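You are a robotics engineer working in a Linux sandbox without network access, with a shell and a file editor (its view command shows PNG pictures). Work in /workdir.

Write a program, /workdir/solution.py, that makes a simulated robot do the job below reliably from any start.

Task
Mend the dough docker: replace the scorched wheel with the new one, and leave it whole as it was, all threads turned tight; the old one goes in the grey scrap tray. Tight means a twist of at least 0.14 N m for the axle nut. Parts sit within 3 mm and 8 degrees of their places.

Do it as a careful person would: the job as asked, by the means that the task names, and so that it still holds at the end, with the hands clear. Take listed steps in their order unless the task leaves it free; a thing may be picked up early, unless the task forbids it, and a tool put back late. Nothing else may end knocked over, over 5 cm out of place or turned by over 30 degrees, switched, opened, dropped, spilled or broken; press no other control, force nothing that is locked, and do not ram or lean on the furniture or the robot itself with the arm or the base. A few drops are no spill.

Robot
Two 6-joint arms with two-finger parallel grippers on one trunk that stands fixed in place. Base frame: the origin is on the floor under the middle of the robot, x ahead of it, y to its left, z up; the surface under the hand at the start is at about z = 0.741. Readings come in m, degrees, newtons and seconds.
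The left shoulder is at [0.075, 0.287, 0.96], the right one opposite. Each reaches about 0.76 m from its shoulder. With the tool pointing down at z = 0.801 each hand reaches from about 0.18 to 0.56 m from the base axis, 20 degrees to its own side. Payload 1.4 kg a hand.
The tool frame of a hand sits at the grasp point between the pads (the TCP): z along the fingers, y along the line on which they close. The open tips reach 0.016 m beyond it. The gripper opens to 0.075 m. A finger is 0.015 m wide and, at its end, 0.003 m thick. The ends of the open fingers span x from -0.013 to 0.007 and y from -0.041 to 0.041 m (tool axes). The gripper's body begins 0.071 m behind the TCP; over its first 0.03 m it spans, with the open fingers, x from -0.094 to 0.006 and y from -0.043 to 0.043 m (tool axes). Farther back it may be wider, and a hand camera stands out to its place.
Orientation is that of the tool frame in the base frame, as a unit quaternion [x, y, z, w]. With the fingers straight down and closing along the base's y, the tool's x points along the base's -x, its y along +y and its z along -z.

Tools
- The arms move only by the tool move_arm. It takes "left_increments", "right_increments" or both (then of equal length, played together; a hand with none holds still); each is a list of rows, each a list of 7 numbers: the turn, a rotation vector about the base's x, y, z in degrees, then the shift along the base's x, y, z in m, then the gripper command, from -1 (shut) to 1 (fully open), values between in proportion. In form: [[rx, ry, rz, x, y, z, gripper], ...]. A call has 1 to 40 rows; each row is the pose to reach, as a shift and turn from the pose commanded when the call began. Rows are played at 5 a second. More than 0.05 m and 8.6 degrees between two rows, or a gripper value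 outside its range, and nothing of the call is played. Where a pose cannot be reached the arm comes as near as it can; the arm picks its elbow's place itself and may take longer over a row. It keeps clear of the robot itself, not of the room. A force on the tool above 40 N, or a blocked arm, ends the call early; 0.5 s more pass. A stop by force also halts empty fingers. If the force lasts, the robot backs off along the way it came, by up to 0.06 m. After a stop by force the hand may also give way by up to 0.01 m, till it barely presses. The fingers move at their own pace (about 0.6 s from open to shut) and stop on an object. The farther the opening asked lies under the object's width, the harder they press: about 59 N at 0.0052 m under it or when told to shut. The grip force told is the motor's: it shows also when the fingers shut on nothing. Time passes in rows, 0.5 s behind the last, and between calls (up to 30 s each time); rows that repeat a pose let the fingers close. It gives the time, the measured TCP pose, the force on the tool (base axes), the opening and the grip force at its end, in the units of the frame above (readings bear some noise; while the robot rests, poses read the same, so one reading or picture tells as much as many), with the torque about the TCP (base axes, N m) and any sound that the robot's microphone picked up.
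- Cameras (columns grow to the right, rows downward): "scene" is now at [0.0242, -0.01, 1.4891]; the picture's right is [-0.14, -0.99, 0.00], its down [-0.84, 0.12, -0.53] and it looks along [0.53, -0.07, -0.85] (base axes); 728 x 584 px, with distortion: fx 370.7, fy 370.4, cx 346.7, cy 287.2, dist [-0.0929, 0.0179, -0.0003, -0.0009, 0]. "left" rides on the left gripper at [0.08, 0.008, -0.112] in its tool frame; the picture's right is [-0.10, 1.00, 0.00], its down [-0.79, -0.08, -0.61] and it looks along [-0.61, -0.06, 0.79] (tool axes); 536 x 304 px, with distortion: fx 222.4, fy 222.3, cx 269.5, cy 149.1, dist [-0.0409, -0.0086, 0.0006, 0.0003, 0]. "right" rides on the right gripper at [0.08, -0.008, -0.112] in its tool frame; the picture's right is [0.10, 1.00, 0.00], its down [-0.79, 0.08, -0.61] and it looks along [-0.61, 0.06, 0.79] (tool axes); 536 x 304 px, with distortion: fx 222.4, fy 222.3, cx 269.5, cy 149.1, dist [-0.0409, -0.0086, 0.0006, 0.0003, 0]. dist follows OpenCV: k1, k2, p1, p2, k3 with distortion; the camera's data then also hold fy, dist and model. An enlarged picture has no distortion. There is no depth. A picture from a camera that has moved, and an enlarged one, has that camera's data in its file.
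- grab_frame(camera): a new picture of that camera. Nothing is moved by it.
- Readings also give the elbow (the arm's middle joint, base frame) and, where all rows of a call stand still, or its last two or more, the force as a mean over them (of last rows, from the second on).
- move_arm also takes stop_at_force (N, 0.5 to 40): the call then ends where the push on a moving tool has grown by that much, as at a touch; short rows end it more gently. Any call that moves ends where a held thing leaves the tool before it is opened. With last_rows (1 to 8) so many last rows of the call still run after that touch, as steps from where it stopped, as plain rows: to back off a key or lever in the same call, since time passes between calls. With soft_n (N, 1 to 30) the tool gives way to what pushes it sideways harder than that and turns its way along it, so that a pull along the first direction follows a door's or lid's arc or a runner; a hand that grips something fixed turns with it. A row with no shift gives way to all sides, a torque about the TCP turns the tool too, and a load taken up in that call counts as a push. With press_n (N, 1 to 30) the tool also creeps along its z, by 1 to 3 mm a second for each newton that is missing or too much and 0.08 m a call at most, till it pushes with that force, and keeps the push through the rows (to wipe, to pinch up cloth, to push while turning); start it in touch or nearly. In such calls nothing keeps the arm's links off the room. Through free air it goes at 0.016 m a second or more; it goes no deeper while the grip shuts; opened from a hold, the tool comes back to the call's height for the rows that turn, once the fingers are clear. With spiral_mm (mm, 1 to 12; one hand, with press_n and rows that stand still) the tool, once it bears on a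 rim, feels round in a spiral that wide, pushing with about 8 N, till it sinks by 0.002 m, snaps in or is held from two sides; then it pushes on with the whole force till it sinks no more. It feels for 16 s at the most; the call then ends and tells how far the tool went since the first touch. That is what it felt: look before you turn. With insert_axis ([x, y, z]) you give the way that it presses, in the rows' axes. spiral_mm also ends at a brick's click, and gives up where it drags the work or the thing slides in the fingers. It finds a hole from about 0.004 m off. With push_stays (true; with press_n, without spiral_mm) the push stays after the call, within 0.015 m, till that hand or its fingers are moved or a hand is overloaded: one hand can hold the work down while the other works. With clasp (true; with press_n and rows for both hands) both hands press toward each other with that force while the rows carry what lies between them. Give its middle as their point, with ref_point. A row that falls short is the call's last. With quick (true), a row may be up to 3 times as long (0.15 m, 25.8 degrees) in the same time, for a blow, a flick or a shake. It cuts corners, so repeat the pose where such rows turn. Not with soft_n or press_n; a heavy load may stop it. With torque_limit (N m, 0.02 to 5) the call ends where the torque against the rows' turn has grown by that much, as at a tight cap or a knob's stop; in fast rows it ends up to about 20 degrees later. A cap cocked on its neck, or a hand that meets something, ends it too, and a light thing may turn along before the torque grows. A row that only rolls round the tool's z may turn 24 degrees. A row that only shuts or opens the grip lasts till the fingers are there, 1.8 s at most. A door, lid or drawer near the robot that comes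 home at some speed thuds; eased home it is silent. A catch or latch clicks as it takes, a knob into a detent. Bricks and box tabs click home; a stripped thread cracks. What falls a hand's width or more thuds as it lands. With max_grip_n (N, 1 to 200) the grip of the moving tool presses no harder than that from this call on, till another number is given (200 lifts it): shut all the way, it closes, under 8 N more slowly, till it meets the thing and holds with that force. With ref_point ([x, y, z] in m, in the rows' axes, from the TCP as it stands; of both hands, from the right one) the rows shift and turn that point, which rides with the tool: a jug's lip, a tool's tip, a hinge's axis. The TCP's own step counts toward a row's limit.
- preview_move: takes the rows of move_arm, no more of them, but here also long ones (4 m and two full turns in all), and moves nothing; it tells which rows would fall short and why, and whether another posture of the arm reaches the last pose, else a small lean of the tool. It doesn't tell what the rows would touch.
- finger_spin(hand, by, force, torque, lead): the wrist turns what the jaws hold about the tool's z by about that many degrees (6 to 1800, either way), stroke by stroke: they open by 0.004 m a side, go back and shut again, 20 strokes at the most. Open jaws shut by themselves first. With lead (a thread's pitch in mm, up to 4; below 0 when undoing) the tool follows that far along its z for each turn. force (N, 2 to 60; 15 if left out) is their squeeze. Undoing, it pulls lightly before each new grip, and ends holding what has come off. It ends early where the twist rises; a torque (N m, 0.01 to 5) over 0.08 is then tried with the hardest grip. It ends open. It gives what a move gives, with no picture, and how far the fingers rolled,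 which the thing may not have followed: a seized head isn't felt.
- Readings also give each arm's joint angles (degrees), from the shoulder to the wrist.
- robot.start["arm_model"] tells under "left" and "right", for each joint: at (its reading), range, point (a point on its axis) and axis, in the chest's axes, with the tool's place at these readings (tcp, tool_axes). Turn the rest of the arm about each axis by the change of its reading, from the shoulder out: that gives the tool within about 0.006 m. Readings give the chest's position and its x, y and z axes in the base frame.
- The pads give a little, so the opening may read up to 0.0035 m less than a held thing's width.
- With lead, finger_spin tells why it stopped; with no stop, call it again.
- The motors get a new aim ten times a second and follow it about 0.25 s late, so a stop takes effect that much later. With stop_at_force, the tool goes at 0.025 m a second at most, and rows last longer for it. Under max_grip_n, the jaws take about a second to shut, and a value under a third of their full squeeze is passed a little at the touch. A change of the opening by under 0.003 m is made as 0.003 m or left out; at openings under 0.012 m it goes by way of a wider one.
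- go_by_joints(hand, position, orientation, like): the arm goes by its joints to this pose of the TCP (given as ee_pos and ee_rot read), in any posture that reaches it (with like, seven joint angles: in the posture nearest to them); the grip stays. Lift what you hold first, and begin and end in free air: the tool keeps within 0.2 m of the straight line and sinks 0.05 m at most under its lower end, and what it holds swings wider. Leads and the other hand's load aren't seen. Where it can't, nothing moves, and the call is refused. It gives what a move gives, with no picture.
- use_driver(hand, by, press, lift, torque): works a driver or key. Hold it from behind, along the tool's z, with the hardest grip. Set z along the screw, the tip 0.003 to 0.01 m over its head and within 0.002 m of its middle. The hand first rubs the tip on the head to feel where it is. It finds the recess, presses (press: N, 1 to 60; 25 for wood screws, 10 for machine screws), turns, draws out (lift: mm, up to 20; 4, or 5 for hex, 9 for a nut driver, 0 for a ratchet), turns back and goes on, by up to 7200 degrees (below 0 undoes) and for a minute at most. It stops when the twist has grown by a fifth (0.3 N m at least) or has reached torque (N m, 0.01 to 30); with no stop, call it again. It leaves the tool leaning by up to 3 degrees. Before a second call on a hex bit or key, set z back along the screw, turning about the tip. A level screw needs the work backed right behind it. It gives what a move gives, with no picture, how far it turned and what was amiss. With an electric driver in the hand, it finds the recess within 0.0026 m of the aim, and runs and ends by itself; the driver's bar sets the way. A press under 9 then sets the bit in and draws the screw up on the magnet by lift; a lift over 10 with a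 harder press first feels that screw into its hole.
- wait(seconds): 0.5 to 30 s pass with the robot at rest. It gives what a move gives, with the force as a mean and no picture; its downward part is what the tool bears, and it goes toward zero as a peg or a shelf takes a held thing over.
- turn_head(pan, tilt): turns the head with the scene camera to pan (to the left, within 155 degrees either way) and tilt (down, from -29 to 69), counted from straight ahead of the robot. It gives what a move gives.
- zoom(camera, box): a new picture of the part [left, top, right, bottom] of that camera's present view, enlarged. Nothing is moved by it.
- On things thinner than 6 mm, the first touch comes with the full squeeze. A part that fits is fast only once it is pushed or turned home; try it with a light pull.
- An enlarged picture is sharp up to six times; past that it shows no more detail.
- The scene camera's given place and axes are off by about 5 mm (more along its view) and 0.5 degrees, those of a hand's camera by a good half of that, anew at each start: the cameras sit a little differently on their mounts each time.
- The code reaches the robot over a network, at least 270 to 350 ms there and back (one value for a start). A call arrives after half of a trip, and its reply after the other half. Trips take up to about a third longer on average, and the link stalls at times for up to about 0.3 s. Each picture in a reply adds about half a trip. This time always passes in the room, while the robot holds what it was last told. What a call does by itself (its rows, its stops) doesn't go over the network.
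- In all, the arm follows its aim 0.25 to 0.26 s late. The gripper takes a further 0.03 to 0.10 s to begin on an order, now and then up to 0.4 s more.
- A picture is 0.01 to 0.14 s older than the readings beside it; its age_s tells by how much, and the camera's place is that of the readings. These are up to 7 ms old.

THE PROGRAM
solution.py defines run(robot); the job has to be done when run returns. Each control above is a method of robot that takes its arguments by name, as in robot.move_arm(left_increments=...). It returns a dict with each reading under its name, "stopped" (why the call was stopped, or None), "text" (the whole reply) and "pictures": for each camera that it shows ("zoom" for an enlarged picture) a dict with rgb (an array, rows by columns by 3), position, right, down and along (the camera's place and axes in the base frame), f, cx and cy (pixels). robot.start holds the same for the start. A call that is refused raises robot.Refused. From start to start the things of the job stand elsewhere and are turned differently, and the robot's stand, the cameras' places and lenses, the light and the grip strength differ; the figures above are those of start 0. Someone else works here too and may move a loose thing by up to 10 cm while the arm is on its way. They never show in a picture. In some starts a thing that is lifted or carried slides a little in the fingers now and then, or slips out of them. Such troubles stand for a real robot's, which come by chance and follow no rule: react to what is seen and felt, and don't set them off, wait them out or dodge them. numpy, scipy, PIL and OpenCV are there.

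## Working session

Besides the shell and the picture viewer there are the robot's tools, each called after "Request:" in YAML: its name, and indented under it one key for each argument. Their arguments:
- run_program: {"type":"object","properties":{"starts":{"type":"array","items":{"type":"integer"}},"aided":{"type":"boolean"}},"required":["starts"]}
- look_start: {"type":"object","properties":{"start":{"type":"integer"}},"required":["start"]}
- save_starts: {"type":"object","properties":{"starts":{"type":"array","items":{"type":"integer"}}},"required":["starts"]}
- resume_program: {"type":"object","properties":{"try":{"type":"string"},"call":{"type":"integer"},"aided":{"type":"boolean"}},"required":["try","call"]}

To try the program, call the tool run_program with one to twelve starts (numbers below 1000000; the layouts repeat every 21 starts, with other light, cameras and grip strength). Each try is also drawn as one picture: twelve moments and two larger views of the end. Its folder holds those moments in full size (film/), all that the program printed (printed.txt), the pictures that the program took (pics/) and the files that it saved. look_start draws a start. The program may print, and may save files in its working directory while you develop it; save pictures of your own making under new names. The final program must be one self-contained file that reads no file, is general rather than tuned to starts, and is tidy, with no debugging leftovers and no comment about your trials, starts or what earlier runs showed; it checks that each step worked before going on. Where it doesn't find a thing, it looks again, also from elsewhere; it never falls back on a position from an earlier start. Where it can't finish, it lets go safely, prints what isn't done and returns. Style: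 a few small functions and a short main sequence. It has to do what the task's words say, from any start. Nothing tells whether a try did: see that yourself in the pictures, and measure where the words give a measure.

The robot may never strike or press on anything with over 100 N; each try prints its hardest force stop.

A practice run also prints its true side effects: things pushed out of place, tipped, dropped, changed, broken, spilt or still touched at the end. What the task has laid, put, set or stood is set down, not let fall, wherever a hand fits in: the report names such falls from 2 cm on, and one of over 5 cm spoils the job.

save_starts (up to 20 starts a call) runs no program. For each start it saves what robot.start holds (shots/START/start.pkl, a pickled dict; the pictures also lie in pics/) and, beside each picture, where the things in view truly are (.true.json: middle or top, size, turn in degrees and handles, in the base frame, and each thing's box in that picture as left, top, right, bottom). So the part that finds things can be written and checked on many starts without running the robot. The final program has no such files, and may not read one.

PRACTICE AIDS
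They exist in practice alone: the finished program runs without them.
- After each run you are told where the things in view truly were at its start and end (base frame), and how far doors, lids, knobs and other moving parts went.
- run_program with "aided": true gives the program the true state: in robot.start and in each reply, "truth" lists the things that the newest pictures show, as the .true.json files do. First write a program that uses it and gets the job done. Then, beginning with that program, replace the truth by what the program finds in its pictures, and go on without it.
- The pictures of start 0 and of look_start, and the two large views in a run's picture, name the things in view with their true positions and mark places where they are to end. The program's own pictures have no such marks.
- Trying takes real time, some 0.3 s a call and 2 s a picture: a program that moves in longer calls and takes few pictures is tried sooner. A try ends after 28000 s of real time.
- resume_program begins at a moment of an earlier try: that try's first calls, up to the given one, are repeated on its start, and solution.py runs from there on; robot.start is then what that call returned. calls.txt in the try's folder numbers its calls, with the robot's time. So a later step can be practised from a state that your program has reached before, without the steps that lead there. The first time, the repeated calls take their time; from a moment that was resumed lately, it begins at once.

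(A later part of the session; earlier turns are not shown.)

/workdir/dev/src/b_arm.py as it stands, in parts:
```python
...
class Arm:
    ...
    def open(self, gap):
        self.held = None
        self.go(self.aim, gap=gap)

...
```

View /workdir/runs/031_start88/film.png

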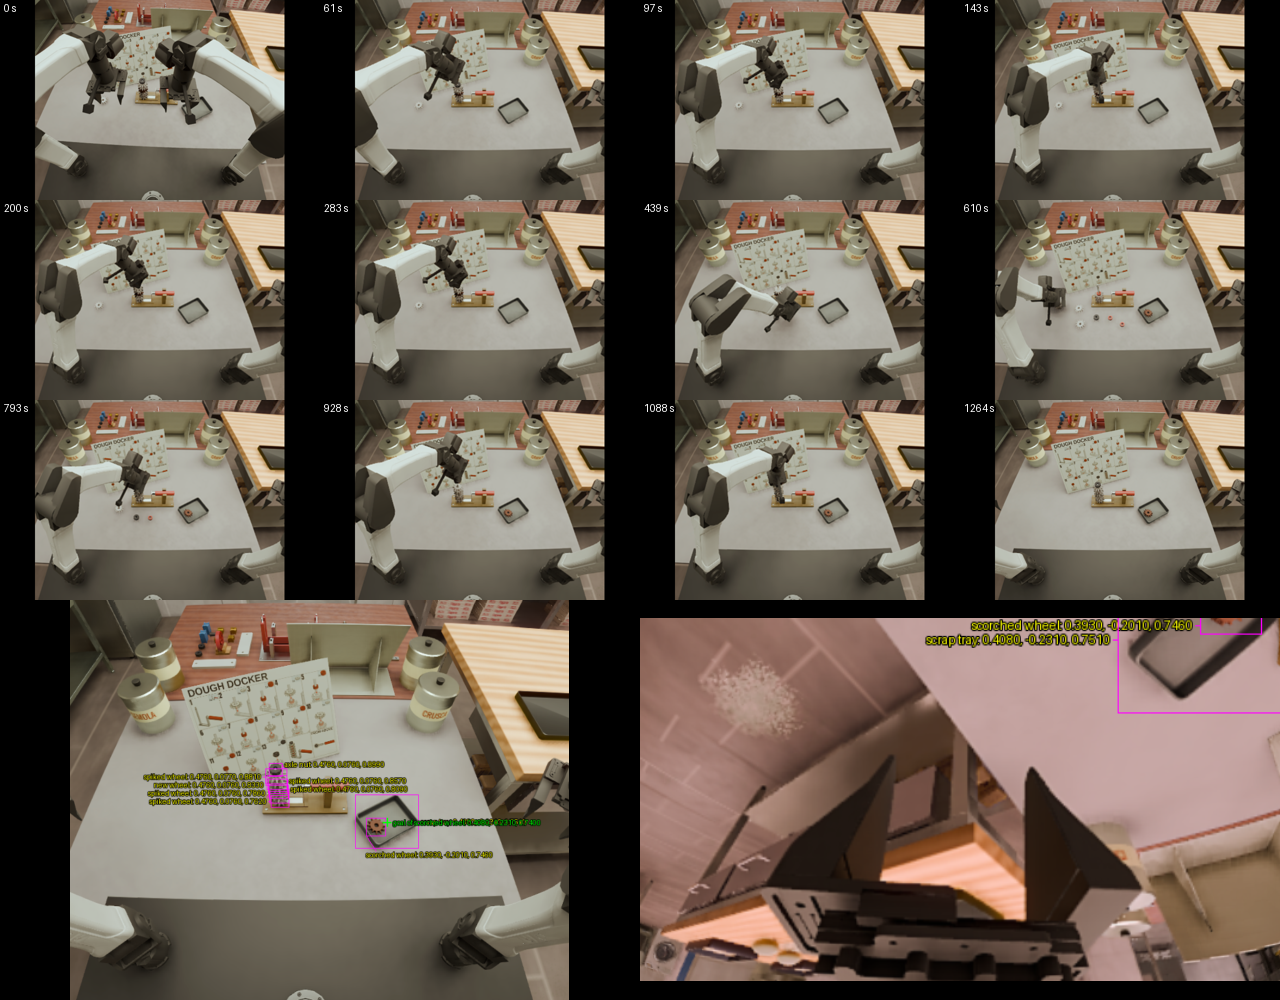

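```bash
cd /workdir; python3 -c "
from PIL import Image, ImageDraw
import glob
fs=sorted(glob.glob('runs/031_*/film.png'))
M=Image.new('RGB',(4*480,3*300))
for i,f in enumerate(fs):
    im=Image.open(f).crop((140,700,500,925)).resize((480,300),Image.LANCZOS)
    ImageDraw.Draw(im).text((4,4),f.split('/')[1],fill=(255,255,255))
    M.paste(im,(i%4*480,i//4*300))
M.save('dev/ends_031.png')
"; for r in 030_start70 030_start72; do echo == $r; grep -E "tighten|TRUE axle nut|lift_over nut|spin_nut" runs/$r/out.txt | tail -32 | sed -E 's/ t[0-9]+\/[0-9]+//; s/\[ +/[/g; s/ +/ /g; s/(lag \[[^]]*\]) \[[^]]*\]/\1/' | cut -c1-200; grep -m1 "TRUE.*axle nut" runs/$r/out.txt | cut -c1-300; done
```

```text
== 030_start70
 #652 l spin_nut p [454.3 144.6 922.0] lag [-3.1 1.4 1.3] h-68 F [-3.6 1.1 0.5] Mz 0.09 w 30.4 
 TRUE axle nut 0.456 0.136 0.903 y164 t0
 #656 l spin_nut p [453.3 144.0 922.1] lag [-2.1 2.0 1.2] h-68 F [0.5 -1.1 0.6] Mz 0.03 w 30.4 
 TRUE axle nut 0.456 0.136 0.903 y74 t0
 #658 l spin_nut p [447.3 142.8 920.1] lag [0.8 0.1 4.2] h-23 F [0.7 0.3 -0.2] Mz -0.07 w 47.6 
 *659 lift_over nut score 0.79 fit 0.80 p [453.2 140.8 911.2] tilt [0.0 -0.5] yaw -108
 *659 lift_over nut score 0.76 fit 0.81 p [453.2 140.7 911.2] tilt [0.1 -0.3] yaw -108
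 #662 l spin_nut p [454.0 144.6 920.5] lag [-2.9 1.5 1.5] h-68 F [-2.0 0.7 0.1] Mz 0.07 w 30.4 
 TRUE axle nut 0.457 0.136 0.902 y-16 t0
 #666 l spin_nut p [453.5 144.5 921.3] lag [-2.4 1.6 0.7] h-68 F [-3.9 0.3 0.0] Mz 0.11 w 30.4 
 TRUE axle nut 0.456 0.136 0.902 y-106 t0
 #670 l spin_nut p [452.9 144.0 920.9] lag [-1.8 2.1 1.1] h-68 F [-3.4 1.4 0.1] Mz 0.11 w 30.4 
 TRUE axle nut 0.456 0.136 0.902 y163 t0
 #674 l spin_nut p [452.6 144.5 920.6] lag [0.0 0.0 0.0] h-53 F [-0.1 -0.3 2.0] Mz -0.14 w 30.4 ['stopped in row 11 (left hand): the torque grew by the amount asked; the commanded pose is now the meas
 TRUE axle nut 0.456 0.135 0.901 y87 t0
 #676 l spin_nut p [448.1 144.0 920.3] lag [-0.1 -0.9 2.7] h-23 F [0.0 -0.8 -1.4] Mz -0.01 w 47.6 
 *677 lift_over nut score 0.73 fit 0.74 p [452.7 140.7 910.1] tilt [0.2 -0.4] yaw -95
 *677 lift_over nut score 0.47 fit 0.74 p [452.7 140.7 910.1] tilt [0.1 -0.5] yaw -95
 #680 l tighten p [448.5 140.4 923.1] lag [-1.1 -1.4 -2.2] h20 F [-2.0 1.1 1.2] Mz 0.21 w 31.2 
 #681 l tighten p [448.9 141.5 923.3] lag [-1.6 -2.2 -2.4] h18 F [0.2 -1.5 1.4] Mz 0.24 w 31.2 
 #682 l tighten p [449.0 141.4 923.3] lag [-1.8 -1.9 -2.4] h15 F [0.4 -1.8 2.5] Mz 0.27 w 31.2 
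 #683 l tighten p [449.6 141.4 923.6] lag [-2.5 -1.6 -2.7] h12 F [2.5 -2.8 3.4] Mz 0.28 w 31.2 
 #684 l tighten p [449.2 140.6 923.6] lag [-2.1 -0.5 -2.7] h9 F [3.3 -3.4 2.4] Mz 0.25 w 30.8 
 #685 l tighten p [450.0 142.0 923.2] lag [-2.9 -1.6 -2.3] h6 F [0.6 -0.8 1.1] Mz 0.14 w 30.8 
 #686 l tighten p [451.1 142.5 923.2] lag [-4.0 -1.8 -2.3] h3 F [1.4 -0.6 1.6] Mz 0.19 w 30.4 
 #687 l tighten p [451.6 142.2 923.2] lag [-4.5 -1.2 -2.3] h1 F [0.5 -1.6 1.1] Mz 0.31 w 30.4 
 #688 l tighten p [452.8 142.8 923.2] lag [-5.7 -1.5 -2.3] h-2 F [0.2 -3.2 1.5] Mz 0.49 w 30.4 
 #689 l tighten p [453.1 142.9 923.0] lag [-6.0 -1.3 -2.1] h-4 F [-0.3 -1.2 -0.5] Mz 0.60 w 30.4 
 TRUE axle nut 0.456 0.136 0.901 y77 t0
 #691 l spin_nut p [447.5 143.5 918.3] lag [-0.0 -0.5 3.6] h-22 F [1.9 -0.4 0.1] Mz 0.04 w 48.4 
 *692 lift_over nut score 0.75 fit 0.80 p [453.4 142.0 911.0] tilt [0.2 0.1] yaw -106
 *692 lift_over nut score 0.48 fit 0.79 p [453.4 142.1 911.0] tilt [0.2 -0.2] yaw -105
      TRUE axle nut 0.456 0.136 0.902 y100 t0
== 030_start72
 TRUE axle nut 0.493 0.117 0.896 y163 t0
 #662 l spin_nut p [484.6 121.6 912.4] lag [0.6 -0.3 4.3] h-23 F [3.9 -1.3 0.5] Mz -0.05 w 48.0 
 *663 lift_over nut score 0.78 fit 0.80 p [490.7 118.6 903.6] tilt [0.4 -0.1] yaw -88
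 *663 lift_over nut score 0.75 fit 0.80 p [490.7 118.8 903.5] tilt [0.4 -0.3] yaw -88
 #666 l spin_nut p [486.6 126.5 915.2] lag [2.0 -2.4 -0.8] h-68 F [-4.3 1.5 -0.1] Mz 0.09 w 31.0 
 TRUE axle nut 0.493 0.117 0.895 y74 t0
 #670 l spin_nut p [487.0 126.0 915.2] lag [1.6 -1.9 -0.8] h-68 F [-4.7 1.9 -1.2] Mz 0.03 w 31.2 
 TRUE axle nut 0.493 0.117 0.895 y-16 t0
 #674 l spin_nut p [485.9 125.6 915.7] lag [2.7 -1.5 -1.3] h-68 F [-4.8 2.1 0.0] Mz 0.07 w 31.2 
 TRUE axle nut 0.493 0.117 0.895 y-105 t0
 #678 l spin_nut p [486.6 124.7 914.7] lag [2.0 -0.6 -0.3] h-68 F [-5.4 3.0 0.6] Mz 0.08 w 31.2 
 TRUE axle nut 0.493 0.117 0.894 y166 t0
 #680 l spin_nut p [485.4 121.2 910.6] lag [0.0 -0.2 4.8] h-23 F [-2.3 1.0 -0.7] Mz -0.05 w 48.2 
 *681 lift_over nut score 0.79 fit 0.79 p [490.7 118.7 902.4] tilt [0.4 -0.4] yaw -85
 *681 lift_over nut score 0.59 fit 0.79 p [490.7 118.8 902.4] tilt [0.3 -0.6] yaw -85
 #684 l spin_nut p [483.6 119.5 913.4] lag [0.0 0.0 0.0] h8 F [-1.7 0.0 0.2] Mz -0.13 w 31.2 ['stopped in row 3 (left hand): the torque grew by the amount asked; the commanded pose is now the measured
 TRUE axle nut 0.493 0.117 0.894 y152 t0
 #686 l spin_nut p [487.3 120.0 911.9] lag [-1.9 0.9 2.4] h-23 F [1.2 -0.1 -0.1] Mz 0.10 w 48.2 
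 *687 lift_over nut score 0.74 fit 0.77 p [491.4 120.3 902.5] tilt [0.4 -0.2] yaw -99
 *687 lift_over nut score 0.54 fit 0.77 p [491.4 120.4 902.5] tilt [0.4 -0.3] yaw -98
 #690 l tighten p [489.7 119.3 915.7] lag [-3.8 -0.9 -2.4] h21 F [0.6 -0.1 0.5] Mz 0.18 w 30.5 
 #691 l tighten p [489.9 119.5 915.6] lag [-4.1 -0.8 -2.3] h18 F [0.4 -0.8 0.1] Mz 0.24 w 30.5 
 #692 l tighten p [490.2 119.8 916.1] lag [-4.5 -0.8 -2.8] h15 F [3.7 -2.4 2.4] Mz 0.27 w 30.5 
 #693 l tighten p [490.4 119.2 915.8] lag [-4.7 0.1 -2.5] h12 F [0.9 -0.9 1.8] Mz 0.26 w 30.5 
 #694 l tighten p [490.6 120.4 916.1] lag [-5.0 -0.8 -2.8] h9 F [5.1 -2.2 1.5] Mz 0.36 w 30.5 
 #695 l tighten p [490.5 119.9 915.8] lag [-4.9 -0.0 -2.5] h7 F [1.7 -0.9 0.8] Mz 0.32 w 30.2 
 #696 l tighten p [491.2 120.6 915.5] lag [-5.6 -0.5 -2.2] h5 F [-1.0 -1.2 1.6] Mz 0.51 w 30.2 
 #697 l tighten p [490.9 120.4 915.9] lag [-5.3 0.0 -2.6] h1 F [2.4 -2.0 1.6] Mz 0.39 w 30.7 
 TRUE axle nut 0.493 0.117 0.894 y140 t0
 #699 l spin_nut p [485.7 123.0 910.8] lag [0.3 -0.5 3.5] h-22 F [2.4 -1.5 -0.2] Mz 0.06 w 47.5 
 *700 lift_over nut score 0.77 fit 0.78 p [491.0 120.5 902.5] tilt [0.6 -0.1] yaw -74
 *700 lift_over nut score 0.49 fit 0.78 p [490.8 120.3 902.6] tilt [0.7 0.4] yaw -75
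      TRUE axle nut 0.492 0.118 0.896 y156 t0
```

View /workdir/dev/ends_031.png

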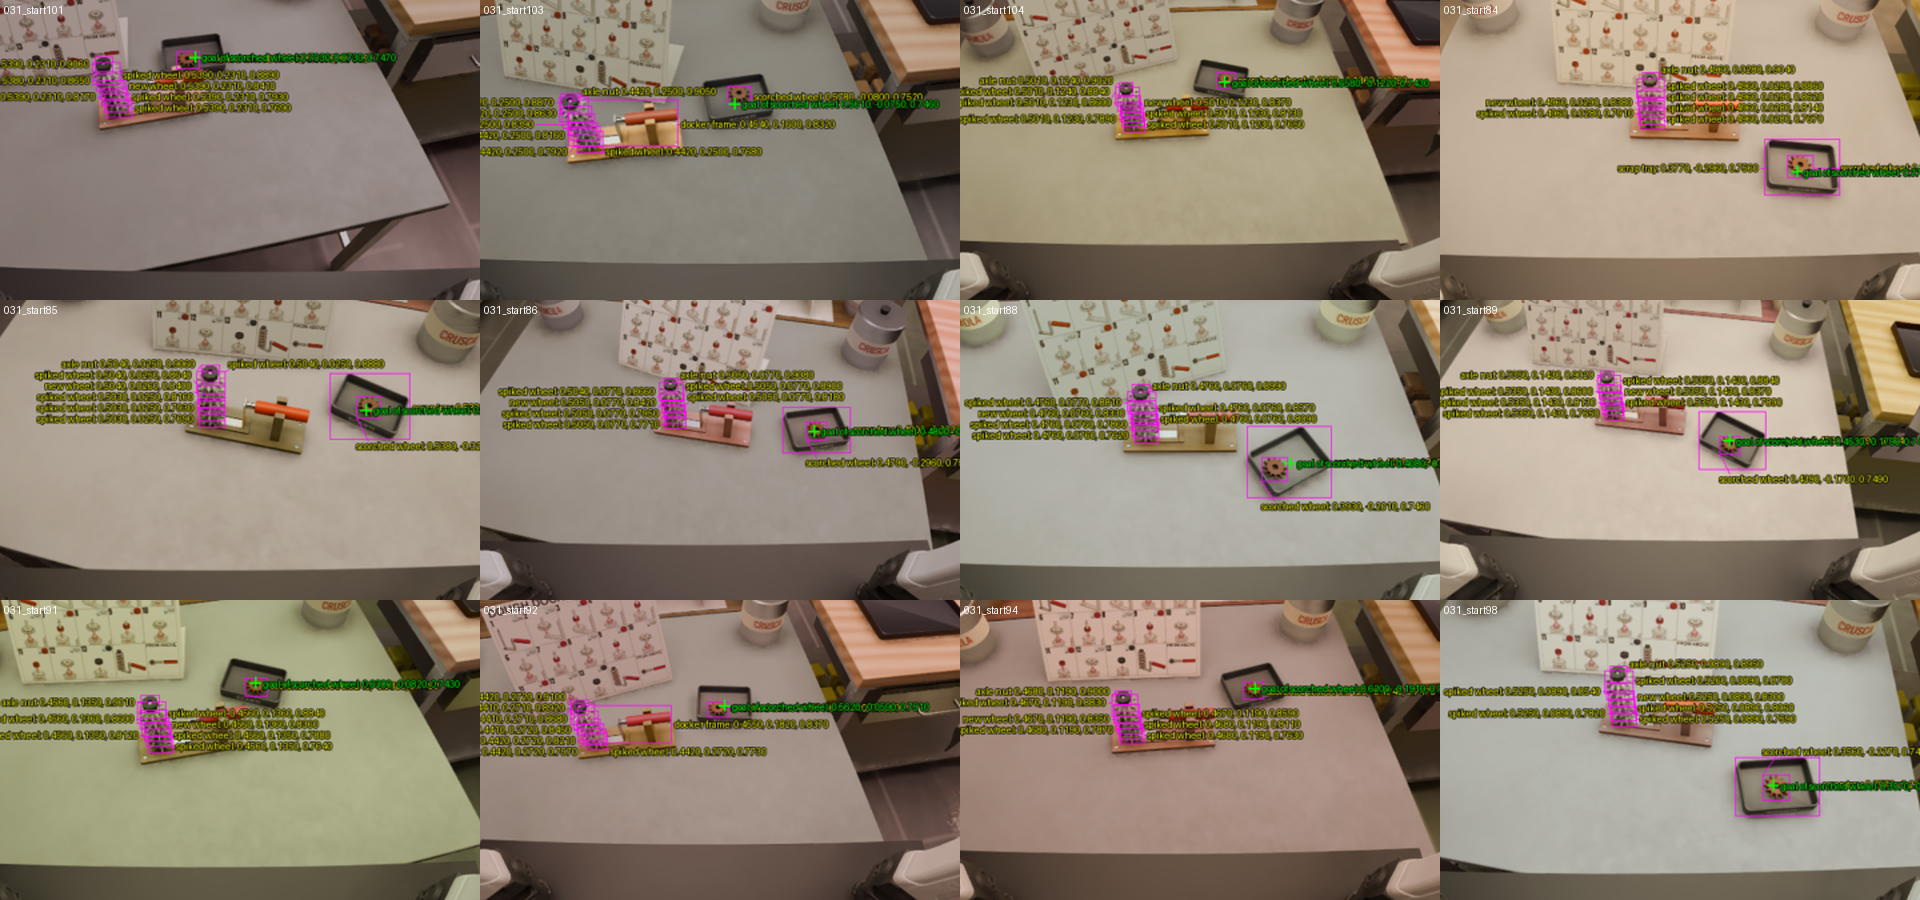

